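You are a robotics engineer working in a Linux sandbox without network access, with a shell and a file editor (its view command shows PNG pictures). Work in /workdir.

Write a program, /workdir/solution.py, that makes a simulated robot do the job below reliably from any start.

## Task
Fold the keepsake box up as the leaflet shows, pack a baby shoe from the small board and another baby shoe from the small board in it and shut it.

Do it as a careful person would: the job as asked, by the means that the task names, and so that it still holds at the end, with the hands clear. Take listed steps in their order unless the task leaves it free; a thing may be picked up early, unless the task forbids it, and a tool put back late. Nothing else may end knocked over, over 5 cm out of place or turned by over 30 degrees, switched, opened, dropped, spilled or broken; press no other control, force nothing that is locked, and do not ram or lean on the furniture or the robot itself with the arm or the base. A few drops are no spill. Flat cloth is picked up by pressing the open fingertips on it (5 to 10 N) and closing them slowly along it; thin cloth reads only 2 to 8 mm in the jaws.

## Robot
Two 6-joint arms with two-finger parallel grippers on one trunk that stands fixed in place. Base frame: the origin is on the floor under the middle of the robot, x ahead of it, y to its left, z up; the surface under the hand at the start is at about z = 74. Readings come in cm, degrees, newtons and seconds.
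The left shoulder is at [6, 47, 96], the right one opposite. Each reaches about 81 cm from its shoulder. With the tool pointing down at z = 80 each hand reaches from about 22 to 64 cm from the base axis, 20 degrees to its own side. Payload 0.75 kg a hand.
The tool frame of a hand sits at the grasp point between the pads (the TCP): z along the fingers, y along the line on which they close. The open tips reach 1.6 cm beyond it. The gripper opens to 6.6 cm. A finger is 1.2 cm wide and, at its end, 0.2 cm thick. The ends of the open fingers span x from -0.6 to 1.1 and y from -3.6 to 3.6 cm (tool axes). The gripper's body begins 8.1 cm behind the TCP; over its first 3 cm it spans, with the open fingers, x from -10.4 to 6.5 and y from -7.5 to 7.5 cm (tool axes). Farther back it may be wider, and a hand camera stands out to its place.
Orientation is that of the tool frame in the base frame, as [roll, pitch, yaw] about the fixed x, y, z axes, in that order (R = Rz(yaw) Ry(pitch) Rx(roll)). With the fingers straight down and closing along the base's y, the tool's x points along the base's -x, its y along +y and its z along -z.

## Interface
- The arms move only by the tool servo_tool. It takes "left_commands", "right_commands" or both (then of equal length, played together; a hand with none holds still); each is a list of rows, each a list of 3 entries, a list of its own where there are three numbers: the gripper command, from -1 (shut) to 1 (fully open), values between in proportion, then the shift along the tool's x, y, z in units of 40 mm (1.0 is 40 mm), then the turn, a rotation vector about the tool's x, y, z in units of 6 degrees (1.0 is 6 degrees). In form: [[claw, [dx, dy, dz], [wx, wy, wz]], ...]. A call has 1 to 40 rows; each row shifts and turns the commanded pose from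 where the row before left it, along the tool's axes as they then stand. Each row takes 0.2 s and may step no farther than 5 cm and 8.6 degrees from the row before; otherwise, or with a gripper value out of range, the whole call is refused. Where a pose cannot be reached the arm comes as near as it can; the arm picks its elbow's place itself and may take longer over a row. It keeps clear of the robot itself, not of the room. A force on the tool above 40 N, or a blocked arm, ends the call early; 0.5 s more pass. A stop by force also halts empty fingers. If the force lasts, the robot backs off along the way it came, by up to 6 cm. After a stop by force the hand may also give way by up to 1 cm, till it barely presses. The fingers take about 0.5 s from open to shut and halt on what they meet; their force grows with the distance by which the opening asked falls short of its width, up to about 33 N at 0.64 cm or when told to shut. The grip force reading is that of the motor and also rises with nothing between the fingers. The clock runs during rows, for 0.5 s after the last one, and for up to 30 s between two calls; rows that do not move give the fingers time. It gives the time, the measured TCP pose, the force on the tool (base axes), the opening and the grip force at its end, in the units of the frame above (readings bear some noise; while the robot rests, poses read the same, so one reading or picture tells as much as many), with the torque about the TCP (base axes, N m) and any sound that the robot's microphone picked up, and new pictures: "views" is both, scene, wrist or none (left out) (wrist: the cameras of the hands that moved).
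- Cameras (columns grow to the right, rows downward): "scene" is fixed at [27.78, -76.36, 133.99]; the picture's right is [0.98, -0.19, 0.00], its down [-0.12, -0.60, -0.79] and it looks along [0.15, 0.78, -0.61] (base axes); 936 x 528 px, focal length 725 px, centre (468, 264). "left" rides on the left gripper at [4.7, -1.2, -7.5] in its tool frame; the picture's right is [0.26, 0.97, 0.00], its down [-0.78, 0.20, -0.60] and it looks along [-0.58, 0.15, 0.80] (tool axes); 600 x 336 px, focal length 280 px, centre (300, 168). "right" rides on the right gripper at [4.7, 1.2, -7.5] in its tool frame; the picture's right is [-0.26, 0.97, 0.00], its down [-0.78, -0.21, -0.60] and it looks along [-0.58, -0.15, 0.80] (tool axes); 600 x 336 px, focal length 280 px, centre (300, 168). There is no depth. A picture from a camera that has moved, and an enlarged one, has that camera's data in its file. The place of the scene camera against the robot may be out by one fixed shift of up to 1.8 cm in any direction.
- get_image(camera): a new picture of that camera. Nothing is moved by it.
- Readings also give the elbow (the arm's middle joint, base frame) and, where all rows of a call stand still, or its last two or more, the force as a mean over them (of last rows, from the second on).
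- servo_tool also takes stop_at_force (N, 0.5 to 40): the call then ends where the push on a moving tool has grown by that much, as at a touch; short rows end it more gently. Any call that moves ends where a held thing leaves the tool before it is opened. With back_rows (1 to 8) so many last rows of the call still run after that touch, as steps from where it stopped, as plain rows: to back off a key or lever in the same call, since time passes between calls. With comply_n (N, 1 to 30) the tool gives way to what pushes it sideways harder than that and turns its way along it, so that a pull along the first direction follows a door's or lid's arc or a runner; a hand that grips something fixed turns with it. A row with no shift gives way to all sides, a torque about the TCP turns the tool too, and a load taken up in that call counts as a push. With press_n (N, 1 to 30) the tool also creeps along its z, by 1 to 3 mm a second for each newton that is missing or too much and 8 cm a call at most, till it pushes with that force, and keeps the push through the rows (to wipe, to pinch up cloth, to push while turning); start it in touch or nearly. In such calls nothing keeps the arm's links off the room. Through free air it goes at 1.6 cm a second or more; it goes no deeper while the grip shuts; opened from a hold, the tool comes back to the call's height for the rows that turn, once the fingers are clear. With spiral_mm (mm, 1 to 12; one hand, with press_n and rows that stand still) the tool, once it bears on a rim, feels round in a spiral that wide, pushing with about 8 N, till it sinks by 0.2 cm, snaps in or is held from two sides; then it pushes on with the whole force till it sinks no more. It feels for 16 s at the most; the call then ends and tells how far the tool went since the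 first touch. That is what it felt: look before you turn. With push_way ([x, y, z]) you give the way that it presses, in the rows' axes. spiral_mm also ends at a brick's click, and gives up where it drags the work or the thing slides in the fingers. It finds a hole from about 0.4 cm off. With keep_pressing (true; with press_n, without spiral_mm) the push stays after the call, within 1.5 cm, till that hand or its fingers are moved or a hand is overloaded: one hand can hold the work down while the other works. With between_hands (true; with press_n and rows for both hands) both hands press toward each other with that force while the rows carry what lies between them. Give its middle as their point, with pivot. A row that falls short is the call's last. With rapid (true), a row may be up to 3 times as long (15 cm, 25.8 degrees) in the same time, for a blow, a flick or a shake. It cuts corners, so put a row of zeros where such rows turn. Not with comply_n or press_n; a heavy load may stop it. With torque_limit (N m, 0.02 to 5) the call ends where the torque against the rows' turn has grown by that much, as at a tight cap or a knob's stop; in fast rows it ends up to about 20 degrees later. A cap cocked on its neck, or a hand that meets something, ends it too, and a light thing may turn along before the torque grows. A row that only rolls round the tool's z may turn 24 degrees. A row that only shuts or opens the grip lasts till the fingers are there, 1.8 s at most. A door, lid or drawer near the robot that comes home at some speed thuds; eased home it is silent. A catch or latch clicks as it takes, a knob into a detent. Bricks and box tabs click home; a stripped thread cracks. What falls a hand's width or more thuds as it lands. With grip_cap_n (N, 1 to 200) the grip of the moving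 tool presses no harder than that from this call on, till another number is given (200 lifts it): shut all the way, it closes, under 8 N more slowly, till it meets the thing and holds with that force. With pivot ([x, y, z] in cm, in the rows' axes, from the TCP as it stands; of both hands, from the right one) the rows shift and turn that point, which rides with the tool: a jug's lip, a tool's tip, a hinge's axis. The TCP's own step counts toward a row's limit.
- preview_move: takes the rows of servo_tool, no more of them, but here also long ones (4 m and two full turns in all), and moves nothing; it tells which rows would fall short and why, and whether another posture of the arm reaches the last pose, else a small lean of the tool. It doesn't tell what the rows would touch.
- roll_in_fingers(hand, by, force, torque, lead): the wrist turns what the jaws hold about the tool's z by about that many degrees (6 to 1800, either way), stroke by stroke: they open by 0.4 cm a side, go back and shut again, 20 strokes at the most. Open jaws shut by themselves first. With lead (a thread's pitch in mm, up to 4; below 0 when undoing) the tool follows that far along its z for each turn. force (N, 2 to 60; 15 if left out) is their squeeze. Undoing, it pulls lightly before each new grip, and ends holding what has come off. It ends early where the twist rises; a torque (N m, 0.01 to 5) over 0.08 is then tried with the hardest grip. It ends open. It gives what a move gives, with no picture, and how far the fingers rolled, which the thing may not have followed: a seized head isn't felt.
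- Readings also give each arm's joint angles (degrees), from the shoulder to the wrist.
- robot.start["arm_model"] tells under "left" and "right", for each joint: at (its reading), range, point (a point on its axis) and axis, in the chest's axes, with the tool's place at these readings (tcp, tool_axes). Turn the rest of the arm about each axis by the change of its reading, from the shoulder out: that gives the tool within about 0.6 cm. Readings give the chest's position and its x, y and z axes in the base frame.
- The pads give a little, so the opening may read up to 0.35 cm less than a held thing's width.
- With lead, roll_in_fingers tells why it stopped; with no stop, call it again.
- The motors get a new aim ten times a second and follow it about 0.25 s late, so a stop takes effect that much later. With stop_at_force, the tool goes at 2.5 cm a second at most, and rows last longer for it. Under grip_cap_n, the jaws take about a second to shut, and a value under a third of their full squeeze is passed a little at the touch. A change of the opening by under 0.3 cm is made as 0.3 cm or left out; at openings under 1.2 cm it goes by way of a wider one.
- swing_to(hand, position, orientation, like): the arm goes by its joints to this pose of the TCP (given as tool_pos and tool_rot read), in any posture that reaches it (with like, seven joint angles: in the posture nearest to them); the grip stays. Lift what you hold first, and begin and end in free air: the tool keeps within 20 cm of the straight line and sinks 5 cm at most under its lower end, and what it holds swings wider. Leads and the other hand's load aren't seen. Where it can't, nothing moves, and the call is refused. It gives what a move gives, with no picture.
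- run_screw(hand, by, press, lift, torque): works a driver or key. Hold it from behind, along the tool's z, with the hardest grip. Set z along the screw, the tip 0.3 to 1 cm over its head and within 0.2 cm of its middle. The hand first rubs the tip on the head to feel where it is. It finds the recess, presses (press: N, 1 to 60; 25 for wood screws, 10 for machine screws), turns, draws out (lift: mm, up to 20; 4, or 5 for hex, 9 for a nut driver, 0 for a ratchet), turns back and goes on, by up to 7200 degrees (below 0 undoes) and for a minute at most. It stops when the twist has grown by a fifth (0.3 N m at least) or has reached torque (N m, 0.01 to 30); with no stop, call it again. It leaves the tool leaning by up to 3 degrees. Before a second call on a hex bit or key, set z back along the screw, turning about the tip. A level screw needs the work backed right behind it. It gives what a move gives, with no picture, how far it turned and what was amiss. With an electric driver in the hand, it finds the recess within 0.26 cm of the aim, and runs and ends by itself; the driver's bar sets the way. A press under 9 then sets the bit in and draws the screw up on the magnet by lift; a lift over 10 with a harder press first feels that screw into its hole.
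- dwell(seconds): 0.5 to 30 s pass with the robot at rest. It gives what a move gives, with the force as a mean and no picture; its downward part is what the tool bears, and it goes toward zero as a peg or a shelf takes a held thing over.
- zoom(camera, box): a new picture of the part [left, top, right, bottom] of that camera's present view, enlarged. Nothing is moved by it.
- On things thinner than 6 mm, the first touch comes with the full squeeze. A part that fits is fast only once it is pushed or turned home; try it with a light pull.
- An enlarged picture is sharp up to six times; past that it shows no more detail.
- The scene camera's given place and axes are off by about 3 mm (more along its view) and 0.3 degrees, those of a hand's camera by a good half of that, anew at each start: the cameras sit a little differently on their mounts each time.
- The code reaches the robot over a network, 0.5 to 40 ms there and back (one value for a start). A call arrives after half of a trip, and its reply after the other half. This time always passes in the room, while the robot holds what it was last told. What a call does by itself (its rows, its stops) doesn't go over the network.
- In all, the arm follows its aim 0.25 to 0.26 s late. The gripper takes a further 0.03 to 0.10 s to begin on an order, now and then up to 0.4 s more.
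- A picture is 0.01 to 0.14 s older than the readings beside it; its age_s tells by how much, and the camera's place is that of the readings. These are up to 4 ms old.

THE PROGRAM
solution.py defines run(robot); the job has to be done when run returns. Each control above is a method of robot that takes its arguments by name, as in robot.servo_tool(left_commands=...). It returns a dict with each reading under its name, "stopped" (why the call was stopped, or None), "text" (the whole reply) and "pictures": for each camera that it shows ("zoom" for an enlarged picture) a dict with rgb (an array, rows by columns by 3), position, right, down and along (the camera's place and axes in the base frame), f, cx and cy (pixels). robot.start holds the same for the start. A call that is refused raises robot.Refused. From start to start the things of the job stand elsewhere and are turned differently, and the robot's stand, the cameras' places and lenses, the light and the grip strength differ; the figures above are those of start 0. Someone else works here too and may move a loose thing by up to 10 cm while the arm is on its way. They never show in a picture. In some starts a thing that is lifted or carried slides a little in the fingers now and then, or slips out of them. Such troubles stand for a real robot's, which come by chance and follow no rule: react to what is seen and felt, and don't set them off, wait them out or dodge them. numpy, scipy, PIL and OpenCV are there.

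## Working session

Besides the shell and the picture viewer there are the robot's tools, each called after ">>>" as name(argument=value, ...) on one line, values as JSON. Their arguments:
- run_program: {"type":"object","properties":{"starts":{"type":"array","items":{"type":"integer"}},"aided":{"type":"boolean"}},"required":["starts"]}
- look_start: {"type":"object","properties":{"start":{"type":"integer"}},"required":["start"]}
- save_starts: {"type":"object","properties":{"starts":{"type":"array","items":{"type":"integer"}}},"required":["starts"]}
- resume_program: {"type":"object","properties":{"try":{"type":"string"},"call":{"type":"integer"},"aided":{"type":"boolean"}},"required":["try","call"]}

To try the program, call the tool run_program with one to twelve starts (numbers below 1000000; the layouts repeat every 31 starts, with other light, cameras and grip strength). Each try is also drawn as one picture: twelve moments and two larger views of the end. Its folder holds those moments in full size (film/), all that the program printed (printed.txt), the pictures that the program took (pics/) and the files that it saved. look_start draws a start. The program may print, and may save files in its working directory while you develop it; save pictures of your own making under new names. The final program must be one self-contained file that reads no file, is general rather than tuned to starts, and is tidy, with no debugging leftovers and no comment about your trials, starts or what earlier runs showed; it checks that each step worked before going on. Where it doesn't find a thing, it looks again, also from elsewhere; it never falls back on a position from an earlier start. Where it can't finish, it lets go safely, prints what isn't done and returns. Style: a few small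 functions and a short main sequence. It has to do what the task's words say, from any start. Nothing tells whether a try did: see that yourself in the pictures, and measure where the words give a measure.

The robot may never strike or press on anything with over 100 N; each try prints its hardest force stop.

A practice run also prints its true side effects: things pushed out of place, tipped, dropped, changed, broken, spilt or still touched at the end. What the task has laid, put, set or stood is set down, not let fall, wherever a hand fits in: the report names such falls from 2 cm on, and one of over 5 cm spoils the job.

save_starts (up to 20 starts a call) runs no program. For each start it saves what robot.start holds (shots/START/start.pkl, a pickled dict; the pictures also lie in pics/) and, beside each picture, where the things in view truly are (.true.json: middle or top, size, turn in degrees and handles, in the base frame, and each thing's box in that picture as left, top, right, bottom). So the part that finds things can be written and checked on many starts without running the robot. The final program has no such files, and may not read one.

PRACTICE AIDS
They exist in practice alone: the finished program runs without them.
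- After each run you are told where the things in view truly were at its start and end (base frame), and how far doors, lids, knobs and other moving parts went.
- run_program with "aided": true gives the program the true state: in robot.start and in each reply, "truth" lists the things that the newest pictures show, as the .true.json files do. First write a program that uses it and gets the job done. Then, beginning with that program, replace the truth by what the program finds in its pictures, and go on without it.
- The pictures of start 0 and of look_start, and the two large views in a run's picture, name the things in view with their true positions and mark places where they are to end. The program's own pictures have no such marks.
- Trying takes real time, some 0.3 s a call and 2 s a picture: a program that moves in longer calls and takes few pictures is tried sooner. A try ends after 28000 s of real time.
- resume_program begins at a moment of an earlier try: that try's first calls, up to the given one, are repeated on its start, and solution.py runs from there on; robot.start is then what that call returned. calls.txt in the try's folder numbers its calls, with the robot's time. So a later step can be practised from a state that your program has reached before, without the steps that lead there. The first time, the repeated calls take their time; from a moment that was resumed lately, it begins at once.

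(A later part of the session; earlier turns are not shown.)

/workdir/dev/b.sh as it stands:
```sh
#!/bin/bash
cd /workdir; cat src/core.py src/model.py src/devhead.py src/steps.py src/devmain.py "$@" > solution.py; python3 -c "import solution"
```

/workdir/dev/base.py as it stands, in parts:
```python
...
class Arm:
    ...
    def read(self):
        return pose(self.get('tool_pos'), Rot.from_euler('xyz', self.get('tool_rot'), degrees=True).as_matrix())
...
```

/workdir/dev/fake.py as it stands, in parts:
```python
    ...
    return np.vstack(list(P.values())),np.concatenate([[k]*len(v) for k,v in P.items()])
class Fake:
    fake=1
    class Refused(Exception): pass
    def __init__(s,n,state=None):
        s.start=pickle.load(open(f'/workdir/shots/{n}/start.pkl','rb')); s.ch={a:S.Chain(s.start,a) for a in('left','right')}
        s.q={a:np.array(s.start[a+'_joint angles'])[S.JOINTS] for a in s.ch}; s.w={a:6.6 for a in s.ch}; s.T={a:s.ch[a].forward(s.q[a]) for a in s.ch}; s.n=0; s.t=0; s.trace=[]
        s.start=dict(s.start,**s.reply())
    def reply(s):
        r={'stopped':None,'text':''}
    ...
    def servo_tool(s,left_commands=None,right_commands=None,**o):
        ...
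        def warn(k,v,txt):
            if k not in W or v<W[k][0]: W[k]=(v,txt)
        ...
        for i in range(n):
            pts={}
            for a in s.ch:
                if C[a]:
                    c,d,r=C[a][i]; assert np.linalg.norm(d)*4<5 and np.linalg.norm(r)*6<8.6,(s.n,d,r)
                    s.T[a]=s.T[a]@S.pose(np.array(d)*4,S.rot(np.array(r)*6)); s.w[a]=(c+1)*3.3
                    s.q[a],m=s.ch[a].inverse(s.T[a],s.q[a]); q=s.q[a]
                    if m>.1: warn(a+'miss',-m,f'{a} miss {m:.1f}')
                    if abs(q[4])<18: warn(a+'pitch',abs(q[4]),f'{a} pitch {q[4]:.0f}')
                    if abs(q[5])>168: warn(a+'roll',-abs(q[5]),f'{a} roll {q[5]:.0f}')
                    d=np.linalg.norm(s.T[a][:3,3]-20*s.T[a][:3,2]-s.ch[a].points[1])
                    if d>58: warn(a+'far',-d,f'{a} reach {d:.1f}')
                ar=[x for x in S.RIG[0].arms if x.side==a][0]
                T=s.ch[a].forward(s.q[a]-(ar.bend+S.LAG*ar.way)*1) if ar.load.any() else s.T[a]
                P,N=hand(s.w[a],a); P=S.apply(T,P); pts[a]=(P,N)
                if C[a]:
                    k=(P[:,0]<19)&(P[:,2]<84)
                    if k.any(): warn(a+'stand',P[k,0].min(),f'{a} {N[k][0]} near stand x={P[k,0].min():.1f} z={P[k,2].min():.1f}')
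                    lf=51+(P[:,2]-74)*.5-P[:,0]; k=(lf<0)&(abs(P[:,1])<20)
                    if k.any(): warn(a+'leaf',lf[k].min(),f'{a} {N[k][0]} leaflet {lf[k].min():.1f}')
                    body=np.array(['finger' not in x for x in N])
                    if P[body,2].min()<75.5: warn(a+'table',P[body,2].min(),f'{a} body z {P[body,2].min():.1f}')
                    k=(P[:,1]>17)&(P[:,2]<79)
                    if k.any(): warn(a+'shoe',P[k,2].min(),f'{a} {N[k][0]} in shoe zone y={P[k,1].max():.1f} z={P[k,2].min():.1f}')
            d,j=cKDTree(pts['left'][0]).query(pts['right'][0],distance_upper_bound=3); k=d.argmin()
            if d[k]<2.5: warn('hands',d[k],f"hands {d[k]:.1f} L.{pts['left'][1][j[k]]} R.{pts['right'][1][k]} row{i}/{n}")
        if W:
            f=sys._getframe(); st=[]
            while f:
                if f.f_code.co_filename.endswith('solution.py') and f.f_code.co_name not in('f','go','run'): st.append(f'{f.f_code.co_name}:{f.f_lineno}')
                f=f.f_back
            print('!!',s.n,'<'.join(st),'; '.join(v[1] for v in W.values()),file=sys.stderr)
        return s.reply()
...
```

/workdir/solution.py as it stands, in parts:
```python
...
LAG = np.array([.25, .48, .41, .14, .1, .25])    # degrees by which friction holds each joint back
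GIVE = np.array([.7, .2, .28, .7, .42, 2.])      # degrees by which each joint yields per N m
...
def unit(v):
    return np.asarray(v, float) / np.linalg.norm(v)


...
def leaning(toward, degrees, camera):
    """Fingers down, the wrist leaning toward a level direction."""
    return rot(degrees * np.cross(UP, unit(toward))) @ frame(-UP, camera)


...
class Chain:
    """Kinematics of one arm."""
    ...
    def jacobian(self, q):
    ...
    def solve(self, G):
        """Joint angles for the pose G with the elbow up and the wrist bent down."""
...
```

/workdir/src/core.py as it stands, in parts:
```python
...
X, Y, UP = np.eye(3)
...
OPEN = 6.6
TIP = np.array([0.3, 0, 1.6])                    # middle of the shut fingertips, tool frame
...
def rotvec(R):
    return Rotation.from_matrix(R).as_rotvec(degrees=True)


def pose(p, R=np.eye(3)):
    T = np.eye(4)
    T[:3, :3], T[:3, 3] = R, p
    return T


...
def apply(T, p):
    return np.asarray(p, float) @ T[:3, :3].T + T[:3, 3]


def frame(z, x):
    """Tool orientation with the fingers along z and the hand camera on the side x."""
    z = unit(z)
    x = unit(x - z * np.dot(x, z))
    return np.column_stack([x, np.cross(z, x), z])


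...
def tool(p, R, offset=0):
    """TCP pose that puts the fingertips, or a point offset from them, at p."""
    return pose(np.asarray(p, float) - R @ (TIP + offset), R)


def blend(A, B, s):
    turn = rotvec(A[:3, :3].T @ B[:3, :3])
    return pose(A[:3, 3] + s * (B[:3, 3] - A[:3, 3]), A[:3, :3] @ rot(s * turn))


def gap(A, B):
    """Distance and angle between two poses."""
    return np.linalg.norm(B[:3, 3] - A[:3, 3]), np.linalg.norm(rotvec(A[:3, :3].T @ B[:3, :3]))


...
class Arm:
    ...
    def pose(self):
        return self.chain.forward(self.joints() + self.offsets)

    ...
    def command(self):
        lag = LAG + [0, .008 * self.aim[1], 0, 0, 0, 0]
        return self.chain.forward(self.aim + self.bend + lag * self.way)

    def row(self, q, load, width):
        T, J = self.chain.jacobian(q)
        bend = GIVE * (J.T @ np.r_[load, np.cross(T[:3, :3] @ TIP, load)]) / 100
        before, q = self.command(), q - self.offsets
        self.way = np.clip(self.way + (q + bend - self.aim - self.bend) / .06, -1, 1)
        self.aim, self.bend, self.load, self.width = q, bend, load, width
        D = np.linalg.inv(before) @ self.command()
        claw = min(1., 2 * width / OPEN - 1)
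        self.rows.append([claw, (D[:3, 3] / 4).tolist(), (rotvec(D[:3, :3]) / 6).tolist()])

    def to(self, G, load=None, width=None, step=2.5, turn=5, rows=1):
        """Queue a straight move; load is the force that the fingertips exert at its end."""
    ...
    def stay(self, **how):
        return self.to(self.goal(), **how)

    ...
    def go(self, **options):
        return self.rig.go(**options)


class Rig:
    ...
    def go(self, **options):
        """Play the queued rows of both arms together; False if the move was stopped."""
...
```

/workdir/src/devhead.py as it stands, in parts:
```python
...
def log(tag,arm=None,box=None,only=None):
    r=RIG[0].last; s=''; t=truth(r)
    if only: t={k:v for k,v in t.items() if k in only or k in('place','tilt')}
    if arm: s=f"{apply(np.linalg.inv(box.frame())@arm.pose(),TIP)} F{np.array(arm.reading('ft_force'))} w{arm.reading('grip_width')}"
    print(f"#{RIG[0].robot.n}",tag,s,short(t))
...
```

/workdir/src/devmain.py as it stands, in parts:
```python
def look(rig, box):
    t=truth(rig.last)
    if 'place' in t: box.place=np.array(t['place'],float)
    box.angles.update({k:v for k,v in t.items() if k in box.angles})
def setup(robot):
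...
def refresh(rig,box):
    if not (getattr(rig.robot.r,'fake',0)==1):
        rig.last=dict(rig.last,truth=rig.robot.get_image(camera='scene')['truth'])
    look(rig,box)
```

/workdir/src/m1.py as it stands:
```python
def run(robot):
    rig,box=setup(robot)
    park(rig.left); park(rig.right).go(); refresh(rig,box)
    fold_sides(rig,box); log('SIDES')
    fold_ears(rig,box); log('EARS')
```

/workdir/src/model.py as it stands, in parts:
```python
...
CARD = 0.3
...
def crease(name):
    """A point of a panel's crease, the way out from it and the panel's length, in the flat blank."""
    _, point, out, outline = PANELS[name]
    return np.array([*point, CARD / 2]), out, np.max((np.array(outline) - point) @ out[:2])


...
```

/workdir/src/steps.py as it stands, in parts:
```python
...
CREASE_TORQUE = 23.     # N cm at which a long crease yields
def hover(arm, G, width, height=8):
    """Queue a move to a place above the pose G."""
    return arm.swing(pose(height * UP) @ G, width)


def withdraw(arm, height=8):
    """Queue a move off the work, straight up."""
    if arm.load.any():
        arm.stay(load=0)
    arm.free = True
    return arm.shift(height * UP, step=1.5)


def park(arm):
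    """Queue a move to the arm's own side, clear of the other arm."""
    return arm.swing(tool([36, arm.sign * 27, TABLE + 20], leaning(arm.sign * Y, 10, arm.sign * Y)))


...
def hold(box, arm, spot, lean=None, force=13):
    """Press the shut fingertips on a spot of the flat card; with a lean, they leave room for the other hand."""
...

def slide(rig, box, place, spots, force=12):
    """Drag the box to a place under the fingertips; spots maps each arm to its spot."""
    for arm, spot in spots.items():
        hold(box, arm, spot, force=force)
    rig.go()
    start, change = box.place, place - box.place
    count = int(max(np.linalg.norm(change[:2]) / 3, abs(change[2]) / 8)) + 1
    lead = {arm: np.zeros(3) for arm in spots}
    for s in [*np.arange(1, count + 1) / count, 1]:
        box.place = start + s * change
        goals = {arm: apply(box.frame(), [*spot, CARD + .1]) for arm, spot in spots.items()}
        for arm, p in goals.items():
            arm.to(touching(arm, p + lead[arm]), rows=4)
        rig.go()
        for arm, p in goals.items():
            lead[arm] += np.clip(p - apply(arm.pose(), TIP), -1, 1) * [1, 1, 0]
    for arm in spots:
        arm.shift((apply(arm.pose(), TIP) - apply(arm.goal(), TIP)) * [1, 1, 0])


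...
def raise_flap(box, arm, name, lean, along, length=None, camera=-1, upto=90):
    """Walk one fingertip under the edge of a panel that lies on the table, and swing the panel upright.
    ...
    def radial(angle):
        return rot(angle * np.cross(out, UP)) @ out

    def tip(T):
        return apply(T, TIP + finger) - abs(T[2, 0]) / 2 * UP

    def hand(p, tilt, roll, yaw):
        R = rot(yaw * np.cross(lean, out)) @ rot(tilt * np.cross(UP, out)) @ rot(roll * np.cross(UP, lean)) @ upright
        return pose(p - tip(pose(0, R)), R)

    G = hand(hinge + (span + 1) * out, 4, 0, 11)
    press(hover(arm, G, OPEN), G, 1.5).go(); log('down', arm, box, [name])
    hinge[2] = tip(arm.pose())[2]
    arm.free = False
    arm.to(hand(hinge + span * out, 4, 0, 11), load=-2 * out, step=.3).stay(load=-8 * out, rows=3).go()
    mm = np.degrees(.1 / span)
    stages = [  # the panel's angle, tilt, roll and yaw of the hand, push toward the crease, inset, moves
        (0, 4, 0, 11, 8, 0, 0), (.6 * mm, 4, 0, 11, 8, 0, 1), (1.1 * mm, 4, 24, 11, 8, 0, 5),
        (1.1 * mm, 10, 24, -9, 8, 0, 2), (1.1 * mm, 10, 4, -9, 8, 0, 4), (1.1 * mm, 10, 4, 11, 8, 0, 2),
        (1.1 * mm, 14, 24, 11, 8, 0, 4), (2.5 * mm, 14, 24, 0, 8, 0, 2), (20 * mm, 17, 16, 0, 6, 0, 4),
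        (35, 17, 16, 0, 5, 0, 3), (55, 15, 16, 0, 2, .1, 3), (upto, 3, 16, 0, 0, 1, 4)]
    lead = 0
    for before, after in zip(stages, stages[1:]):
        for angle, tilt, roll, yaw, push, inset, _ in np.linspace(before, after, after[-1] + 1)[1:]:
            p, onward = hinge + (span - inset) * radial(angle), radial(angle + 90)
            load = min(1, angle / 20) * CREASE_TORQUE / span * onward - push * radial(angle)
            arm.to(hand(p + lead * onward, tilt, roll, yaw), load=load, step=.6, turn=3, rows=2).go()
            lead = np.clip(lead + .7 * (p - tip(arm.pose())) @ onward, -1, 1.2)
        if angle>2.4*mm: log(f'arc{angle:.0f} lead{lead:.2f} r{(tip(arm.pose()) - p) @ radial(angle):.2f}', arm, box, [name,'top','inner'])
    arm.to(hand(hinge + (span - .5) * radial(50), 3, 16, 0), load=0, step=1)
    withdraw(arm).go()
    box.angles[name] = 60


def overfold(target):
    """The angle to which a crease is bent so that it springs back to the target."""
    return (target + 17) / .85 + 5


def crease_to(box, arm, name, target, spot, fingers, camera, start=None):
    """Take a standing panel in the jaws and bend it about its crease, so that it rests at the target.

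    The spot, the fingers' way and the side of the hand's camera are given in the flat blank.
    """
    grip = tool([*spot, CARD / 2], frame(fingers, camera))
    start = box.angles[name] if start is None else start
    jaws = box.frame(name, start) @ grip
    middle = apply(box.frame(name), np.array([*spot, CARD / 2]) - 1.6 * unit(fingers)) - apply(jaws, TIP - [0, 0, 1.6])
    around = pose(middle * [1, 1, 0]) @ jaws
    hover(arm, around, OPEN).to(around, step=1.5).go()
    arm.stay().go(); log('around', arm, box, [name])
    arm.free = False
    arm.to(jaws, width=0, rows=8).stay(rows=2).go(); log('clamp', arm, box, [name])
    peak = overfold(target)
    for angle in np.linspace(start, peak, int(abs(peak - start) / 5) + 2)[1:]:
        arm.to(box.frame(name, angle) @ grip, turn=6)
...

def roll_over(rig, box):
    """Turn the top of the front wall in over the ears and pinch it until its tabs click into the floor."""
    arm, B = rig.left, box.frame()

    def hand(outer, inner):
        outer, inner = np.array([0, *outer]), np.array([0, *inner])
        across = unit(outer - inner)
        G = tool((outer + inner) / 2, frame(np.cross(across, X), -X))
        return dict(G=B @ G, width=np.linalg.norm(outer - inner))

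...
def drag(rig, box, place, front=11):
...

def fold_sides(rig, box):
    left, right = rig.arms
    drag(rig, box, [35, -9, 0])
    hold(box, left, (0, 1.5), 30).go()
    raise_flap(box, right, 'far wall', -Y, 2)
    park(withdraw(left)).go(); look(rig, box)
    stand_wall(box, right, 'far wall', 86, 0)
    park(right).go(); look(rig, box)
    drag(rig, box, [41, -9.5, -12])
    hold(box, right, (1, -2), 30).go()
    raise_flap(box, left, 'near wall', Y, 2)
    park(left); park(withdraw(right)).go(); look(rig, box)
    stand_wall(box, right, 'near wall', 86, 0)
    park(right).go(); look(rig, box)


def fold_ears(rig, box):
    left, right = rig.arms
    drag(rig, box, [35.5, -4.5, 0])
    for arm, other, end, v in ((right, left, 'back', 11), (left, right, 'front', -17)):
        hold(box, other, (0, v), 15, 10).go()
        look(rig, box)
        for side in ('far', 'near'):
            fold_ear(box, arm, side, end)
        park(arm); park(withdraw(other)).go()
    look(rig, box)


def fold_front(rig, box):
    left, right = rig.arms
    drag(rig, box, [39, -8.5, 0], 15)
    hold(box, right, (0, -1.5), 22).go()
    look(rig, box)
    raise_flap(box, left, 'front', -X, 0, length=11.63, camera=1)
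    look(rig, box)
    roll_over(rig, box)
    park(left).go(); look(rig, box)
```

```bash
cd /workdir; python3 - <<'E'
s=open('src/steps.py').read()
a=s.index('    mm = np.degrees(.1 / span)'); b=s.index('def roll_over')
new='''    mm = np.degrees(.1 / span)
    stages = [  # the panel's angle, tilt, roll and yaw of the hand, push toward the crease, inset, moves
        (0, 4, 0, 11, 8, 0, 0), (.6 * mm, 4, 0, 11, 8, 0, 1), (1.1 * mm, 4, 24, 11, 8, 0, 5),
        (1.1 * mm, 10, 24, -9, 8, 0, 2), (1.1 * mm, 10, 4, -9, 8, 0, 4), (1.1 * mm, 10, 4, 11, 8, 0, 2),
        (1.1 * mm, 14, 24, 11, 8, 0, 4), (2.5 * mm, 14, 24, 0, 8, 0, 2), (20 * mm, 17, 18, 0, 6, 0, 4),
        (35, 17, 18, 0, 5, 0, 2), (55, 15, 20, 0, 2, .1, 2), (90, 3, 24, 0, 0, 1, 3)]
    if upto > 90:
        stages.append((upto, 6, 26, 0, 0, 1, int(upto - 90) // 11 + 1))
    lead = 0

    def contact(angle, inset):
        return hinge + (span - inset) * radial(angle) + np.clip((angle - 55) / 30, 0, 2) * lean + (angle > 90) * (angle - 90) / 200 * UP

    for before, after in zip(stages, stages[1:]):
        for angle, tilt, roll, yaw, push, inset, _ in np.linspace(before, after, after[-1] + 1)[1:]:
            p, onward = contact(angle, inset), radial(angle + 90)
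            load = min(1, angle / 20) * CREASE_TORQUE / span * onward - push * radial(angle)
            arm.to(hand(p + lead * onward, tilt, roll, yaw), load=load, step=.6, turn=3, rows=2).go()
            lead = np.clip(lead + .7 * (p - tip(arm.pose())) @ onward, -1, 1.2)
        if angle>2.4*mm: log(f'arc{angle:.0f} lead{lead:.2f} r{(tip(arm.pose()) - p) @ radial(angle):.2f}', arm, box, [name,'top','inner'])
    for angle in np.linspace(upto, springback(upto) - 5, 6)[1:]:
        arm.to(hand(contact(angle, np.clip(angle / 60 - .7, 0, 1)), 3, 22, 0), load=0, step=1)
    withdraw(arm).go(); log('rest', arm, box, [name])
    box.angles[name] = springback(upto)


def springback(angle):
    """The angle at which a crease comes to rest after it was bent to the given one."""
    return np.interp(angle, [10, 126, 180], [0, 63, 108])


def fold_ear(box, arm, side, end, camera, peak):
    """Swing an ear in with one finger while the other backs its wall, until the jaws pinch the two together."""
    s, e = (1 if side == 'far' else -1), (1 if end == 'front' else -1)
    name = f'{side} {end} ear'
    wall = box.frame(f'{side} wall', 84)
    hinge = np.array([s * 11.2, e * 7.8, CARD / 2])

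    def jaws(angle, back=0):
        half = np.radians(180 - angle) / 2
        middle = -e * np.cos(half) * Y + np.sin(half) * UP
        radius = min(4., 3.15 / np.sin(half))
        p = hinge + (radius * np.cos(half) - .65 - back) * middle
        G = wall @ tool(p, frame(-s * X - .25 * middle, camera * middle))
        return dict(G=G, width=min(OPEN, 2 * radius * np.sin(half) + CARD))

    start = jaws(0, 3.3)
    hover(arm, start['G'], OPEN, 6).to(**start, step=1.5).go(); log('out', arm, box, [name, f'{side} wall'])
    arm.free = False
    arm.to(**jaws(0), step=.8)
    for angle in np.linspace(0, peak, 17)[1:]:
        arm.to(**jaws(angle), turn=6)
        if round(angle/peak*16)%4==0: arm.go(); log(f'ear{angle:.0f}', arm, box, [name, f'{side} wall'])
    arm.stay(rows=2).go(); log(f'ear{angle:.0f}', arm, box, [name, f'{side} wall'])
    for angle in np.linspace(peak, 70, 8)[1:]:
        arm.to(**jaws(angle), turn=7)
    withdraw(arm, 6).go(); log('rest', arm, box, [name, f'{side} wall'])
    box.angles[name] = springback(peak)


'''
s=s[:a]+new+s[b:]
a=s.index('def fold_sides'); b=s.index('def fold_front')
s=s[:a]+'''def fold_sides(rig, box):
    left, right = rig.arms
    drag(rig, box, [35, -9, 0])
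    hold(box, left, (0, 1.5), 30).go()
    raise_flap(box, right, 'far wall', -Y, 2, upto=128)
    park(right); park(withdraw(left)).go(); look(rig, box)
    drag(rig, box, [41, -9.5, -12])
    hold(box, right, (1, -2), 30).go()
    raise_flap(box, left, 'near wall', Y, 2, upto=128)
    park(left); park(withdraw(right)).go(); look(rig, box)


def fold_ears(rig, box):
    left, right = rig.arms
    drag(rig, box, [37, -10, 0], 15)
    hold(box, left, (0, 18), 20).go(); look(rig, box)
    fold_ear(box, right, 'far', 'front', 1, 145); look(rig, box)
    fold_ear(box, right, 'near', 'front', -1, 145)
    park(right); withdraw(left).go()
    hold(box, left, (2, 3.5), 27).go(); look(rig, box)
    fold_ear(box, right, 'far', 'back', 1, 165); look(rig, box)
    fold_ear(box, right, 'near', 'back', -1, 165)
    park(right); park(withdraw(left)).go()
    look(rig, box)


'''+s[b:]
open('src/steps.py','w').write(s)
E
dev/b.sh src/m1.py; python3 dev/fake.py 0 2>&1 | grep -v leaflet | cut -c1-170 | tail -50
```

```text
!! 13 raise_flap:447<fold_sides:541 hands 2.1 L.rail R.cam row1/2
!! 14 raise_flap:447<fold_sides:541 hands 2.4 L.rail R.cam row0/2
!! 22 raise_flap:447<fold_sides:541 hands 2.2 L.cam R.rail row1/2
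!! 23 raise_flap:447<fold_sides:541 hands 2.0 L.cam R.rail row1/2
!! 24 raise_flap:447<fold_sides:541 hands 2.1 L.cam R.rail row0/2
!! 25 raise_flap:447<fold_sides:541 hands 1.9 L.cam R.rail row0/4
!! 40 raise_flap:447<fold_sides:541 hands 2.5 L.cam R.finger-1 row1/2
!! 41 raise_flap:447<fold_sides:541 hands 2.4 L.cam R.finger-1 row0/2
!! 48 raise_flap:452<fold_sides:541 hands 2.3 L.cam R.finger-1 row12/16
!! 54 slide:392<drag:533<fold_sides:543 left pitch 15
!! 55 slide:392<drag:533<fold_sides:543 left pitch 14
!! 56 drag:534<fold_sides:543 left pitch 12
!! 59 raise_flap:426<fold_sides:545 hands 2.3 L.cam R.rail row35/40
!! 60 raise_flap:429<fold_sides:545 hands 1.7 L.cam R.rail row7/9
!! 61 raise_flap:447<fold_sides:545 hands 1.8 L.cam R.rail row0/2
!! 62 raise_flap:447<fold_sides:545 hands 2.2 L.cam R.rail row0/2
Traceback (most recent call last):
  File "/workdir/dev/fake.py", line 74, in <module>
    with contextlib.redirect_stdout(io.StringIO()) as o: S.run(f)
                                                         ~~~~~^^^
  File "/workdir/solution.py", line 596, in run
    fold_ears(rig,box); log('EARS')
    ~~~~~~~~~^^^^^^^^^
  File "/workdir/solution.py", line 553, in fold_ears
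    fold_ear(box, right, 'far', 'front', 1, 145); look(rig, box)
    ~~~~~~~~^^^^^^^^^^^^^^^^^^^^^^^^^^^^^^^^^^^^
  File "/workdir/solution.py", line 477, in fold_ear
    hover(arm, start['G'], OPEN, 6).to(**start, step=1.5).go(); log('out', arm, box, [name, f'{side} wall'])
    ~~~~~~~~~~~~~~~~~~~~~~~~~~~~~~~~~~^^^^^^^^^^^^^^^^^^^
  File "/workdir/solution.py", line 182, in to
    raise Failure(f'the {self.side} hand cannot reach {np.round(G[:3, 3])}')
solution.Failure: the right hand cannot reach [49. -2. 78.]
```

```bash
cd /workdir; cat > tmp/cond.py <<'E'
import sys; sys.path.insert(0,'.')
from solution import *
st=pickle.load(open('shots/0/start.pkl','rb')); ch=Chain(st,'left')
def phantom(ch,q):
    T,J=ch.jacobian(q); J=J.copy(); J[:3]/=100
    tau=(LAG+[0,.008*q[1],0,0,0,0])/GIVE
    M=np.linalg.inv(J.T)[:3]*tau
    import itertools
    return max(np.linalg.norm(M@s) for s in itertools.product((1,-1),repeat=6))
for mode in ('toward','Y'):
  print(mode,'lean:',list(range(-10,50,5)))
  for d in range(40,72,3):
    p=ch.points[1]*[1,1,0]+d*unit([.55,-1,0])+[0,0,74.3]; home=(ch.points[1]-p)*[1,1,0]; o=[]
    for l in range(-10,50,5):
        h=home if mode=='toward' else Y
        q,m=ch.solve(tool(p,leaning(h,l,h if mode=='toward' else -h))); o.append(f'{phantom(ch,q):4.0f}/{q[4]:<3.0f}' if m<.1 else '   -    ')
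    print(d,''.join(o))
E
python3 tmp/cond.py
```

```text
toward lean: [-10, -5, 0, 5, 10, 15, 20, 25, 30, 35, 40, 45]
40   19/56   18/48   17/41   17/33   16/26   16/18   16/10   25/1    17/-7   17/-16  18/-25  19/-35
43   20/60   19/52   18/45   18/37   17/30   17/22   17/14   17/5    19/-3   17/-12  17/-21  18/-30
46   23/65   21/57   20/49   19/41   18/34   17/26   17/17   17/9    44/1    17/-8   17/-17  18/-26
49   27/70   24/62   22/54   21/46   19/38   19/30   18/21   18/13   18/5    19/-4   17/-13  17/-21
52   35/77   29/68   26/59   23/51   22/42   20/34   19/26   19/17   18/9    90/0    18/-8   18/-17
55   61/87   40/75   32/66   28/56   25/48   23/39   21/30   20/22   19/13   20/5    20/-4   19/-13
58    -       -      50/74   36/63   30/54   26/44   24/35   22/27   21/18   21/9    49/1    20/-8 
61    -       -       -      70/74   43/61   34/51   29/41   26/32   24/23   23/14   22/5    23/-3 
64    -       -       -       -       -      55/60   39/49   32/38   28/29   26/20   24/11   27/2  
67    -       -       -       -       -       -       -      49/47   37/36   32/26   29/17   27/8  
70    -       -       -       -       -       -       -       -       -      47/34   38/24   33/14 
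Y lean: [-10, -5, 0, 5, 10, 15, 20, 25, 30, 35, 40, 45]
40   18/53   18/47   17/40   17/34   16/27   16/22   17/18   17/16   18/18   18/23   18/30   19/37 
43   20/58   19/51   18/44   17/38   17/31   17/25   17/20   17/18   17/18   17/22   18/27   18/34 
46   22/62   21/55   19/48   19/42   18/35   18/29   17/24   17/20   17/19   17/21   17/26   18/31 
49   25/67   23/60   22/53   20/46   20/39   19/33   18/27   18/23   18/20   18/21   18/24   18/29 
52   31/74   28/66   25/58   23/51   22/44   21/37   20/31   19/26   19/23   19/22   19/24   19/28 
55   47/82   36/73   31/64   27/56   25/49   23/42   22/35   21/30   21/25   20/23   20/24   20/27 
58    -      69/83   44/72   35/63   30/55   27/47   25/40   24/34   23/29   22/26   22/25   21/26 
61    -       -       -      62/73   42/62   35/54   30/46   28/39   26/33   25/29   24/26   23/26 
64    -       -       -       -       -      59/63   42/53   35/45   31/39   29/33   28/29   27/28 
67    -       -       -       -       -       -       -      60/54   45/46   38/39   34/34   32/30 
70    -       -       -       -       -       -       -       -       -       -      52/40   44/35 
```

```bash
cd /workdir; python3 - <<'E'
s=open('dev/fake.py').read()
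s=s.replace("""                    if abs(q[4])<18: warn(a+'pitch',abs(q[4]),f'{a} pitch {q[4]:.0f}')
""","""                    if abs(q[4])<7: warn(a+'pitch',abs(q[4]),f'{a} pitch {q[4]:.0f}')
                    ph=phantom(s.ch[a],q)
                    if ph>30: warn(a+'ph',-ph,f'{a} phantom {ph:.0f}')
""").replace("""                    if d>58: warn(a+'far',-d,f'{a} reach {d:.1f}')
""","").replace("class Fake:","""SG=np.array(list(itertools.product((1,-1),repeat=6))).T
def phantom(ch,q):
    T,J=ch.jacobian(q); J=J.copy(); J[:3]/=100
    return np.linalg.norm((np.linalg.inv(J.T)[:3]*(S.LAG+[0,.008*q[1],0,0,0,0])/S.GIVE)@SG,axis=0).max()
class Fake:""").replace("if d[k]<2.5:","if d[k]<1.6:").replace("k=(lf<0)&","k=(lf<-2.1)&")
s=s.replace("""    with contextlib.redirect_stdout(io.StringIO()) as o: S.run(f)
""","""    with contextlib.redirect_stdout(io.StringIO()) as o:
        try: S.run(f)
        except S.Failure as e:
            import traceback; print('FAIL',e,[f'{x.name}:{x.lineno}' for x in traceback.extract_tb(e.__traceback__)][2:],file=sys.stderr)
""")
open('dev/fake.py','w').write(s)
s=open('src/steps.py').read()
s=s.replace("drag(rig, box, [37, -10, 0], 15)","drag(rig, box, [34.5, -11.5, 0], 15)").replace("def slide(rig, box, place, spots, force=12)","def slide(rig, box, place, spots, force=10)")
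s=s.replace("frame(-s * X - .25 * middle,","frame(-s * X - .33 * middle,")
open('src/steps.py','w').write(s)
E
dev/b.sh src/m1.py; python3 dev/fake.py 0 2>&1 | cut -c1-170 | tail -50
```

```text
!! 11 raise_flap:426<fold_sides:541 right phantom 31
!! 12 raise_flap:429<fold_sides:541 right phantom 30
!! 24 raise_flap:447<fold_sides:541 right phantom 31
!! 25 raise_flap:447<fold_sides:541 right phantom 31
!! 26 raise_flap:447<fold_sides:541 right phantom 32
!! 27 raise_flap:447<fold_sides:541 right phantom 31
!! 59 raise_flap:426<fold_sides:545 left phantom 37
!! 60 raise_flap:429<fold_sides:545 left phantom 40
!! 61 raise_flap:447<fold_sides:545 left phantom 40
!! 62 raise_flap:447<fold_sides:545 left phantom 36
!! 63 raise_flap:447<fold_sides:545 left phantom 31
!! 72 raise_flap:447<fold_sides:545 left phantom 32
!! 73 raise_flap:447<fold_sides:545 left phantom 31
!! 74 raise_flap:447<fold_sides:545 left phantom 31
!! 96 raise_flap:452<fold_sides:545 left phantom 33
!! 107 fold_ear:477<fold_ears:553 right phantom 39
!! 108 fold_ear:482<fold_ears:553 right phantom 35
!! 122 fold_ears:556 left phantom 31
!! 125 fold_ear:482<fold_ears:557 hands 1.5 L.cam R.cam row3/4
!! 126 fold_ear:482<fold_ears:557 hands 0.5 L.cam R.cam row1/4
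!! 127 fold_ear:482<fold_ears:557 hands 0.9 L.cam R.cam row0/4
!! 129 fold_ear:486<fold_ears:557 hands 0.8 L.cam R.cam row3/12
!! 132 fold_ear:482<fold_ears:558 hands 0.1 L.cam R.mount row3/4
!! 133 fold_ear:482<fold_ears:558 hands 0.1 L.cam R.mount row1/4
!! 134 fold_ear:482<fold_ears:558 hands 0.3 L.rail R.mount row1/4
!! 135 fold_ear:483<fold_ears:558 hands 0.5 L.rail R.mount row0/2
!! 136 fold_ear:486<fold_ears:558 hands 0.2 L.body R.mount row2/12
!! 137 fold_ears:559 left phantom 30
calls 138 time 263.80000000000035 #138 EARS   None
```

```bash
cd /workdir; python3 - <<'E'
s=open('src/steps.py').read()
s=s.replace("frame(-s * X - .33 * middle,","frame(-s * X - .33 * middle * [1, e > 0, 1],")
s=s.replace("hold(box, left, (2, 3.5), 27)","hold(box, left, (0, 7), 27)")
s=s.replace("drag(rig, box, [41, -9.5, -12])","drag(rig, box, [40, -8, -12])")
open('src/steps.py','w').write(s)
E
dev/b.sh src/m1.py; python3 dev/fake.py 0 2>&1 | cut -c1-170 | tail -n +7
```

```text
!! 58 raise_flap:426<fold_sides:545 left phantom 31
!! 59 raise_flap:429<fold_sides:545 left phantom 33; left rail near stand x=18.8 z=81.3
!! 60 raise_flap:447<fold_sides:545 left phantom 32
!! 106 fold_ear:477<fold_ears:553 right phantom 39
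!! 107 fold_ear:482<fold_ears:553 right phantom 35
calls 137 time 263.10000000000036 #137 EARS   None
```

```bash
cd /workdir; sed -i 's/\[40, -8, -12\]/[40.5, -8.2, -12]/' src/steps.py; dev/b.sh src/m1.py
```

```text
(no output)
```

>>> run_program(starts=[0], aided=true)

```text
start 0: the program ran to its end; ended at 316 s after 154 calls; force stops 1, the hardest at 40 N; side effects: none; picture: runs/036_start0/film.png
truly, at the start (base frame, cm): keepsake box middle [41.0, -1.6, 74.1], turned -171.0 degrees; baby shoe middle [44.2, 27.9, 76.2], turned -68.0 degrees; keepsake box inside top [41.0, -1.8, 74.3], turned -171.0 degrees; baby shoe middle [30.9, 23.5, 76.2], turned -73.0 degrees; keepsake box right side middle [30.2, -3.4, 74.1], turned to -0.0 degrees (shut 90.0, open 0.0); keepsake box right back ear middle [32.0, -14.0, 74.1], turned to 0.0 degrees (shut 90.0, open 0.0); keepsake box back wall middle [42.8, -12.4, 74.1], turned to -0.0 degrees (shut 90.0, open 0.0); keepsake box right front ear middle [28.5, 7.2, 74.1], turned to -0.0 degrees (shut 90.0, open 0.0); keepsake box right lid wing middle [34.9, -24.6, 74.1], turned to 0.0 degrees (shut 90.0, open 0.0); keepsake box lid middle [44.5, -22.6, 74.1], turned to 0.0 degrees (shut 90.0, open 0.0); keepsake box front wall middle [39.2, 9.2, 74.1], turned to -0.0 degrees (shut 90.0, open 0.0); keepsake box left side middle [51.8, 0.2, 74.1], turned to -0.0 degrees (shut 90.0, open 0.0); keepsake box left back ear middle [53.5, -10.4, 74.1], turned to 0.0 degrees (shut 90.0, open 0.0); keepsake box wall top middle [38.7, 12.2, 74.1], turned to -0.0 degrees (shut 90.0, open 0.0); small board middle [37.5, 25.8, 74.2], turned -71.0 degrees; keepsake box inner wall middle [38.2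, 15.2, 74.1], turned to -0.0 degrees (shut 90.0, open 0.0)
truly, at the end (base frame, cm): keepsake box middle [31.6, -12.1, 74.2], turned 165.0 degrees; baby shoe middle [44.2, 27.9, 76.2], turned -68.0 degrees; keepsake box inside top [31.6, -12.3, 74.3], turned 165.0 degrees; baby shoe middle [30.9, 23.5, 76.2], turned -73.0 degrees; keepsake box left back ear middle [37.4, -24.6, 76.9], turned to 14.9 degrees (shut 90.0, open 0.0); small board middle [37.5, 25.8, 74.2], turned -71.0 degrees; keepsake box left lid wing middle [35.6, -35.6, 74.2], turned to 0.3 degrees (shut 90.0, open 0.0); keepsake box back wall middle [28.9, -22.7, 74.2], turned to -0.0 degrees (shut 90.0, open 0.0); keepsake box left side middle [40.8, -14.5, 76.6], turned to 62.4 degrees (shut 90.0, open 0.0); keepsake box lid middle [26.2, -32.7, 74.1], turned to 0.0 degrees (shut 90.0, open 0.0); keepsake box right back ear middle [19.8, -20.1, 76.6], turned to -0.6 degrees (shut 90.0, open 0.0); keepsake box right side middle [22.5, -9.7, 76.6], turned to 62.1 degrees (shut 90.0, open 0.0); keepsake box right lid wing middle [16.6, -30.5, 74.2], turned to 0.3 degrees (shut 90.0, open 0.0); keepsake box left front ear middle [43.2, -4.1, 76.7], turned to 5.7 degrees (shut 90.0, open 0.0); keepsake box inner wall middle [36.0, 4.4, 74.4], turned to 0.3 degrees (shut 90.0, open 0.0); keepsake box front wall middle [34.4, -1.5, 74.2], turned to 0.7 degrees (shut 90.0, open 0.0)
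truly, parts that move: keepsake box right side turns from 90 (shut) to 0 (open) degrees: -0 at the start, -0 to 129.1 on the way, 62.1 at the end; keepsake box right back ear turns from 90 (shut) to 0 (open) degrees: 0 at the start, -0.6 to 11.6 on the way, -0.6 at the end; keepsake box back wall turns from 90 (shut) to 0 (open) degrees: -0 at the start, -4.2 to 1.4 on the way, -0 at the end; keepsake box right front ear turns from 90 (shut) to 0 (open) degrees: -0 at the start, -0 to 19.2 on the way, 5.2 at the end; keepsake box right lid wing turns from 90 (shut) to 0 (open) degrees: 0 at the start, 0 to 0.3 on the way, 0.3 at the end; keepsake box lid turns from 90 (shut) to 0 (open) degrees: 0 at the start, -0.2 to 3.1 on the way, 0 at the end; keepsake box front wall turns from 90 (shut) to 0 (open) degrees: -0 at the start, -8.6 to 1 on the way, 0.7 at the end; keepsake box left side turns from 90 (shut) to 0 (open) degrees: -0 at the start, -0 to 125.2 on the way, 62.4 at the end
ar36 [8.2 7.8 3.2] F[ 5.9  6.1 -0.7] w6.61 tilt=1 ffe=17 fw=109 [35.3, -11.5, -2.0]
#126 ear72 [7.2 7.3 3.6] F[ 5.3  6.9 -0.7] w6.61 tilt=2 ffe=23 fw=113 [32.9, -11.7, -9.0]
#127 ear109 [6.9 6.8 4.2] F[6.2 9.  1.2] w4.98 tilt=1 ffe=24 fw=105 [31.1, -11.7, -13.0]
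#128 ear145 [7.1 6.4 4. ] F[1.4 6.8 3.8] w2.7 ffe=9 fw=96 [30.9, -11.7, -14.0]
#129 ear145 [7.1 6.4 4. ] F[0.8 5.7 4. ] w2.7 ffe=9 fw=96 [30.9, -11.7, -14.0]
#130 rest [6.8 6.9 8.9] F[-0.2  0.  -1.1] w6.42 ffe=7 fw=62 [30.8, -11.7, -14.0]
#131 out [-13.1   7.8   3. ] F[-4.   0.2  6.5] w6.42 nw=51 [30.9, -11.7, -14.0]
#132 ear36 [-7.8  8.5  3.9] F[0.1 7.  1.7] w6.5 nfe=16 nw=100 [32.6, -11.4, -11.0]
#133 ear72 [-7.4  7.9  4.1] F[-0.2 10.   1.2] w6.5 tilt=2 nfe=19 nw=113 [32.7, -11.4, -11.0]
#134 ear109 [-6.8  6.1  3.6] F[-1.3  2.5  1.2] w4.9 nfe=3 nw=122 [33.5, -11.8, -8.0]
#135 ear145 [-6.9  5.1  3.5] F[ 0.1  4.7 -0.7] w2.66 nw=110 nfe=3 [33.5, -11.8, -8.0]
#136 ear145 [-6.9  5.1  3.5] F[-0.4  2.4 -1.1] w2.66 nw=110 nfe=3 [33.5, -11.8, -8.0]
#137 rest [-6.3  6.8  9.1] F[ 0.2  0.2 -1.6] w6.38 nfe=5 nw=68 [33.6, -11.8, -8.0]
#140 out [12.4 -7.6  2.8] F[ 1.2 -0.8  0.7] w6.38 fw=62 [33.6, -11.8, -8.0]
#141 ear41 [ 8.8 -8.2  3.4] F[ 6.3 -1.7 -1. ] w6.42 tilt=1 fbe=19 fw=101 [33.6, -11.8, -8.0]
#142 ear82 [ 9.3 -9.   3.5] F[  3.3 -15.8   8.2] w6.5 tilt=1 fbe=29 fw=100 [33.5, -11.8, -8.0]
#143 ear124 [ 9.9 -8.8  3.2] F[  1.  -18.8   5.8] w4.14 tilt=1 fbe=35 fw=98 [33.5, -11.6, -8.0]
#144 ear165 [10.4 -7.5  3. ] F[ -0.2 -16.2   4.9] w1.37 tilt=1 fbe=29 fw=98 [34.2, -11.1, -4.0]
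#145 ear165 [10.4 -7.4  3. ] F[  0.4 -14.2   4.1] w1.33 tilt=1 fbe=28 fw=98 [34.2, -11.1, -4.0]
#146 rest [ 7.4 -7.3  9.1] F[ 0.8 -0.5 -2.4] w6.57 fbe=15 fw=62 [31.4, -12.1, -14.0]
SHORT 147 right hand out of reach, approached as far as the arm can: row 7 (row 7: the arm would meet the robot's body; short by 1.5 cm and 3.0 degrees)
#147 out [-10.9  -7.2   9. ] F[ 1.2  3.2 -0.5] w6.57 nw=68 [31.4, -12.1, -14.0]
#148 ear41 [-8.  -7.4  3.8] F[-0.7 -0.6  0.8] w6.57 nw=65 [31.5, -12.1, -14.0]
#149 ear82 [-6.9 -6.2  3.9] F[-0.5 -1.8  0.9] w6.31 nw=65 [31.5, -12.1, -14.0]
#150 ear124 [-7.1 -5.1  4. ] F[-1.8 -1.8  0.6] w4.1 nw=65 [31.5, -12.1, -14.0]
#151 ear165 [-8.  -4.4  3.8] F[ 0.1  0.8 -0.2] w1.33 nw=65 [31.5, -12.1, -14.0]
#152 ear165 [-8.  -4.4  3.8] F[ 0.8 -0.4  1.1] w1.33 nw=65 [31.5, -12.1, -14.0]
#153 rest [-7.2 -6.8 10. ] F[ 0.1  0.3 -1.8] w6.61 nw=62 [31.5, -12.1, -14.0]
#154 EARS  fbe=15 fw=62 nw=62 ffe=6 [31.6, -12.1, -15.0]
```

```bash
cd /workdir; cat runs/036_start0/printed.txt | cut -c1-130 | head -42
```

```text
#9 slid  top=1 [35.7, -9.1, 7.0]
#13 slid  top=1 [35.8, -9.6, 5.0]
#17 slid  top=1 [35.5, -9.4, 4.0]
#20 down [11.3 -2.7  0.4] F[-1.4 -1.4 11.9] w6.5  [35.5, -9.6, 4.0]
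#41 arc3 lead0.57 r-0.45 [10.  -2.1  1.4] F[10.5  1.8 -3.6] w6.61 fw=11 [35.4, -9.6, 3.0]
#45 arc21 lead0.70 r-0.60 [ 9.6 -2.1  3.1] F[ 1.5 -3.6 -1.4] w6.61 fw=27 [35.4, -9.7, 3.0]
#47 arc35 lead0.43 r-0.68 [ 8.9 -2.1  4.1] F[ 8.   2.2 -2.2] w6.61 fw=40 [35.4, -9.7, 3.0]
#49 arc55 lead0.13 r-0.61 [ 7.5 -2.1  5.2] F[ 7.2  1.9 -2.2] w6.61 fw=59 [35.4, -9.7, 3.0]
#52 arc90 lead-0.41 r-0.04 [ 4.8 -2.7  5. ] F[ 5.3  3.3 -1. ] w6.61 fw=90 [35.4, -9.7, 3.0]
#56 arc128 lead-0.27 r0.14 [ 2.1 -3.9  4.6] F[4.5 2.6 0. ] w6.61 fw=125 [35.4, -9.7, 3.0]
#57 rest [ 7.3 -2.3 12.5] F[ 0.  -0.6 -1.2] w6.61 fw=62 [35.4, -9.7, 3.0]
STOP 61 stopped in row 4 (left hand): the force on the tool passed its limit at 40 N (the readings are from after the stop); the c
#64 slid  fw=62 [38.9, -7.6, -6.0]
#68 slid  fw=61 [40.2, -8.8, -10.0]
#72 down [-11.6   2.9   0.2] F[-2.8  6.6 11.3] w6.57  [40.2, -8.7, -10.0]
#93 arc3 lead0.31 r-0.63 [-9.8  2.5  1.2] F[-6.4  3.4 -1.1] w6.61 nw=10 [40.6, -8.7, -11.0]
#97 arc21 lead0.25 r-0.74 [-9.4  2.6  3. ] F[-3.8 -0.1 -4. ] w6.61 nw=27 [40.6, -8.7, -11.0]
#99 arc35 lead0.25 r-0.77 [-8.9  2.5  3.8] F[-3.9  0.5 -4.3] w6.61 nw=37 [40.6, -8.7, -11.0]
#101 arc55 lead0.07 r-0.58 [-7.5  2.5  5.1] F[-4.3  3.5 -1.5] w6.61 nw=57 [40.6, -8.7, -11.0]
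#104 arc90 lead0.17 r-0.10 [-4.8  3.1  4.8] F[-5.7  4.6  1.7] w6.61 nw=87 [40.6, -8.7, -11.0]
#108 arc128 lead0.23 r-0.47 [-2.2  3.8  3.7] F[-5.8  2.6  3.5] w6.61 nw=129 [40.6, -8.7, -11.0]
#109 rest [-7.6  2.3 12.3] F[ 0.8  0.1 -1.5] w6.54 nw=65 [40.6, -8.7, -11.0]
#111 SIDES  nw=65 fw=61 [40.6, -8.7, -11.0]
#117 slid  fw=61 nw=64 [36.0, -11.0, -4.0]
#121 slid  fw=61 nw=64 [35.3, -11.3, -2.0]
#124 out [12.7  7.7  2.9] F[ 1.7 -0.1  5.5] w6.57 fw=55 [35.3, -11.5, -2.0]
#125 ear36 [8.2 7.8 3.2] F[ 5.9  6.1 -0.7] w6.61 tilt=1 ffe=17 fw=109 [35.3, -11.5, -2.0]
#126 ear72 [7.2 7.3 3.6] F[ 5.3  6.9 -0.7] w6.61 tilt=2 ffe=23 fw=113 [32.9, -11.7, -9.0]
#127 ear109 [6.9 6.8 4.2] F[6.2 9.  1.2] w4.98 tilt=1 ffe=24 fw=105 [31.1, -11.7, -13.0]
#128 ear145 [7.1 6.4 4. ] F[1.4 6.8 3.8] w2.7 ffe=9 fw=96 [30.9, -11.7, -14.0]
#129 ear145 [7.1 6.4 4. ] F[0.8 5.7 4. ] w2.7 ffe=9 fw=96 [30.9, -11.7, -14.0]
#130 rest [6.8 6.9 8.9] F[-0.2  0.  -1.1] w6.42 ffe=7 fw=62 [30.8, -11.7, -14.0]
#131 out [-13.1   7.8   3. ] F[-4.   0.2  6.5] w6.42 nw=51 [30.9, -11.7, -14.0]
#132 ear36 [-7.8  8.5  3.9] F[0.1 7.  1.7] w6.5 nfe=16 nw=100 [32.6, -11.4, -11.0]
#133 ear72 [-7.4  7.9  4.1] F[-0.2 10.   1.2] w6.5 tilt=2 nfe=19 nw=113 [32.7, -11.4, -11.0]
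#134 ear109 [-6.8  6.1  3.6] F[-1.3  2.5  1.2] w4.9 nfe=3 nw=122 [33.5, -11.8, -8.0]
#135 ear145 [-6.9  5.1  3.5] F[ 0.1  4.7 -0.7] w2.66 nw=110 nfe=3 [33.5, -11.8, -8.0]
#136 ear145 [-6.9  5.1  3.5] F[-0.4  2.4 -1.1] w2.66 nw=110 nfe=3 [33.5, -11.8, -8.0]
#137 rest [-6.3  6.8  9.1] F[ 0.2  0.2 -1.6] w6.38 nfe=5 nw=68 [33.6, -11.8, -8.0]
#140 out [12.4 -7.6  2.8] F[ 1.2 -0.8  0.7] w6.38 fw=62 [33.6, -11.8, -8.0]
#141 ear41 [ 8.8 -8.2  3.4] F[ 6.3 -1.7 -1. ] w6.42 tilt=1 fbe=19 fw=101 [33.6, -11.8, -8.0]
#142 ear82 [ 9.3 -9.   3.5] F[  3.3 -15.8   8.2] w6.5 tilt=1 fbe=29 fw=100 [33.5, -11.8, -8.0]
```

```bash
cd /workdir; python3 - <<'E'
s=open('src/steps.py').read()
a=s.index('def fold_ear(box'); b=s.index('def roll_over')
new='''def fold_ear(box, arm, side, end, peak):
    """Take an ear in the jaws from above and turn it in about its crease."""
    s, e = (1 if side == 'far' else -1), (1 if end == 'front' else -1)
    name, wall = f'{side} {end} ear', f'{side} wall'
    spot = np.array([s * 11.1, e * 11.5, CARD / 2])
    found = apply(box.frame(name), spot + s * X)
    start, box.angles[wall] = box.angles[name], 82
    grip = tool(spot, frame(-s * X - .2 * (s > 0) * e * Y, s * e * Y))
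    jaws = box.frame(name) @ grip
    around = pose(.7 * (found - apply(jaws, TIP)) * [1, 1, 0]) @ jaws
    hover(arm, around, OPEN, 6).to(around, step=1.5).go(); log('around', arm, box, [name, wall])
    arm.free = False
    arm.to(jaws, width=0, rows=8).stay(rows=2).go(); log('clamp', arm, box, [name, wall])
    for angle in np.linspace(start, peak, 20)[1:]:
        arm.to(box.frame(name, angle) @ grip, turn=8)
    arm.go(); log(f'peak{peak:.0f}', arm, box, [name, wall])
    for angle in np.linspace(peak, springback(peak), 10)[1:]:
        arm.to(box.frame(name, angle) @ grip, turn=8)
    arm.stay(width=4, rows=3).go(); log('open', arm, box, [name, wall])
    withdraw(arm, 6).go(); log('rest', arm, box, [name, wall])
    box.angles.update({name: springback(peak), wall: 63})


'''
s=s[:a]+new+s[b:]
a=s.index('def fold_ears'); b=s.index('def fold_front')
s=s[:a]+'''def fold_ears(rig, box):
    left, right = rig.arms
    drag(rig, box, [36.5, -4.5, 0])
    for arm, other, end, v, peak in ((right, left, 'back', 8, 160), (left, right, 'front', -9, 130)):
        hold(box, other, (0, v), 25, 12).go()
        for side in ('far', 'near'):
            look(rig, box)
            fold_ear(box, arm, side, end, peak)
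        park(arm); park(withdraw(other)).go()
    look(rig, box)


'''+s[b:]
open('src/steps.py','w').write(s)
E
cat > src/m2.py <<'E'
def run(robot):
    rig,box=setup(robot); refresh(rig,box)
    if getattr(robot,'fake',0)==1: box.angles.update({'far wall':63,'near wall':63}); park(rig.left); park(rig.right).go()
    fold_ears(rig,box); log('EARS')
E
dev/b.sh src/m2.py; python3 dev/fake.py 0 2>&1 | cut -c1-170
```

```text
!! 7 fold_ears:547 left mount in shoe zone y=17.2 z=78.9
!! 8 fold_ears:547 left mount in shoe zone y=17.6 z=78.3
!! 11 fold_ear:476<fold_ears:550 right phantom 44
Traceback (most recent call last):
  File "/workdir/dev/fake.py", line 80, in <module>
    try: S.run(f)
         ~~~~~^^^
  File "/workdir/solution.py", line 587, in run
    fold_ears(rig,box); log('EARS')
    ~~~~~~~~~^^^^^^^^^
  File "/workdir/solution.py", line 550, in fold_ears
    fold_ear(box, arm, side, end, peak)
    ~~~~~~~~^^^^^^^^^^^^^^^^^^^^^^^^^^^
  File "/workdir/solution.py", line 479, in fold_ear
    arm.stay(width=4, rows=3).go(); log('open', arm, box, [name, wall])
    ~~~~~~~~~~~~~~~~~~~~~~~~~~~~^^
  File "/workdir/solution.py", line 207, in go
    return self.rig.go(**options)
           ~~~~~~~~~~~^^^^^^^^^^^
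  File "/workdir/solution.py", line 227, in go
    self.last = self.robot.servo_tool(**{key: r[i:i + 40] for key, r in rows.items()}, **options)
                ~~~~~~~~~~~~~~~~~~~~~^^^^^^^^^^^^^^^^^^^^^^^^^^^^^^^^^^^^^^^^^^^^^^^^^^^^^^^^^^^^
  File "/workdir/solution.py", line 329, in f
    s.n+=1; o=getattr(s.r,k)(**a)
              ~~~~~~~~~~~~~~^^^^^
  File "/workdir/dev/fake.py", line 47, in servo_tool
    c,d,r=C[a][i]; assert np.linalg.norm(d)*4<5 and np.linalg.norm(r)*6<8.6,(s.n,d,r)
                          ^^^^^^^^^^^^^^^^^^^^^^^^^^^^^^^^^^^^^^^^^^^^^^^^^
AssertionError: (12, [0.046925767479580216, -0.16254442385755574, -0.354022149683626], [-0.47130050724940514, 0.027707250594618534, -1.4037992274773503])
```

```bash
cd /workdir; python3 - <<'E'
s=open('src/core.py').read()
s=s.replace('''        D = np.linalg.inv(before) @ self.command()
        claw = min(1., 2 * width / OPEN - 1)
        self.rows.append([claw, (D[:3, 3] / 4).tolist(), (rotvec(D[:3, :3]) / 6).tolist()])
''','''        after = self.command()
        count = int(np.max(np.divide(gap(before, after), [4.8, 8.4]))) + 1
        for i in range(count):
            D = np.linalg.inv(blend(before, after, i / count)) @ blend(before, after, (i + 1) / count)
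            self.rows.append([min(1., 2 * width / OPEN - 1), (D[:3, 3] / 4).tolist(), (rotvec(D[:3, :3]) / 6).tolist()])
''')
open('src/core.py','w').write(s)
s=open('src/steps.py').read()
s=s.replace("frame(-s * X - .2 * (s > 0) * e * Y, s * e * Y))","frame(-s * X - .2 * (s > 0 and e > 0) * Y, s * e * Y))")
s=s.replace("""    for arm, other, end, v, peak in ((right, left, 'back', 8, 160), (left, right, 'front', -9, 130)):
        hold(box, other, (0, v), 25, 12).go()""","""    for arm, other, end, spot, peak in ((right, left, 'back', (3, 10), 160), (left, right, 'front', (2, -11), 130)):
        hold(box, other, spot, 12, 12).go()""")
open('src/steps.py','w').write(s)
E
dev/b.sh src/m2.py; python3 dev/fake.py 0 2>&1 | cut -c1-170
```

```text
!! 11 fold_ear:478<fold_ears:552 right phantom 34
!! 12 fold_ear:481<fold_ears:552 right phantom 33
!! 14 fold_ear:473<fold_ears:552 right finger-1 near stand x=18.9 z=83.4
!! 23 fold_ear:473<fold_ears:552 left phantom 38
!! 24 fold_ear:475<fold_ears:552 left phantom 35
FAIL the left hand cannot reach [42.  1. 79.] ['fold_ears:552', 'fold_ear:477', 'to:184']
calls 24 time 86.80000000000001 #24 clamp [ 9.  11.2  4.8] F[0. 0. 0.] w0.3  None
```

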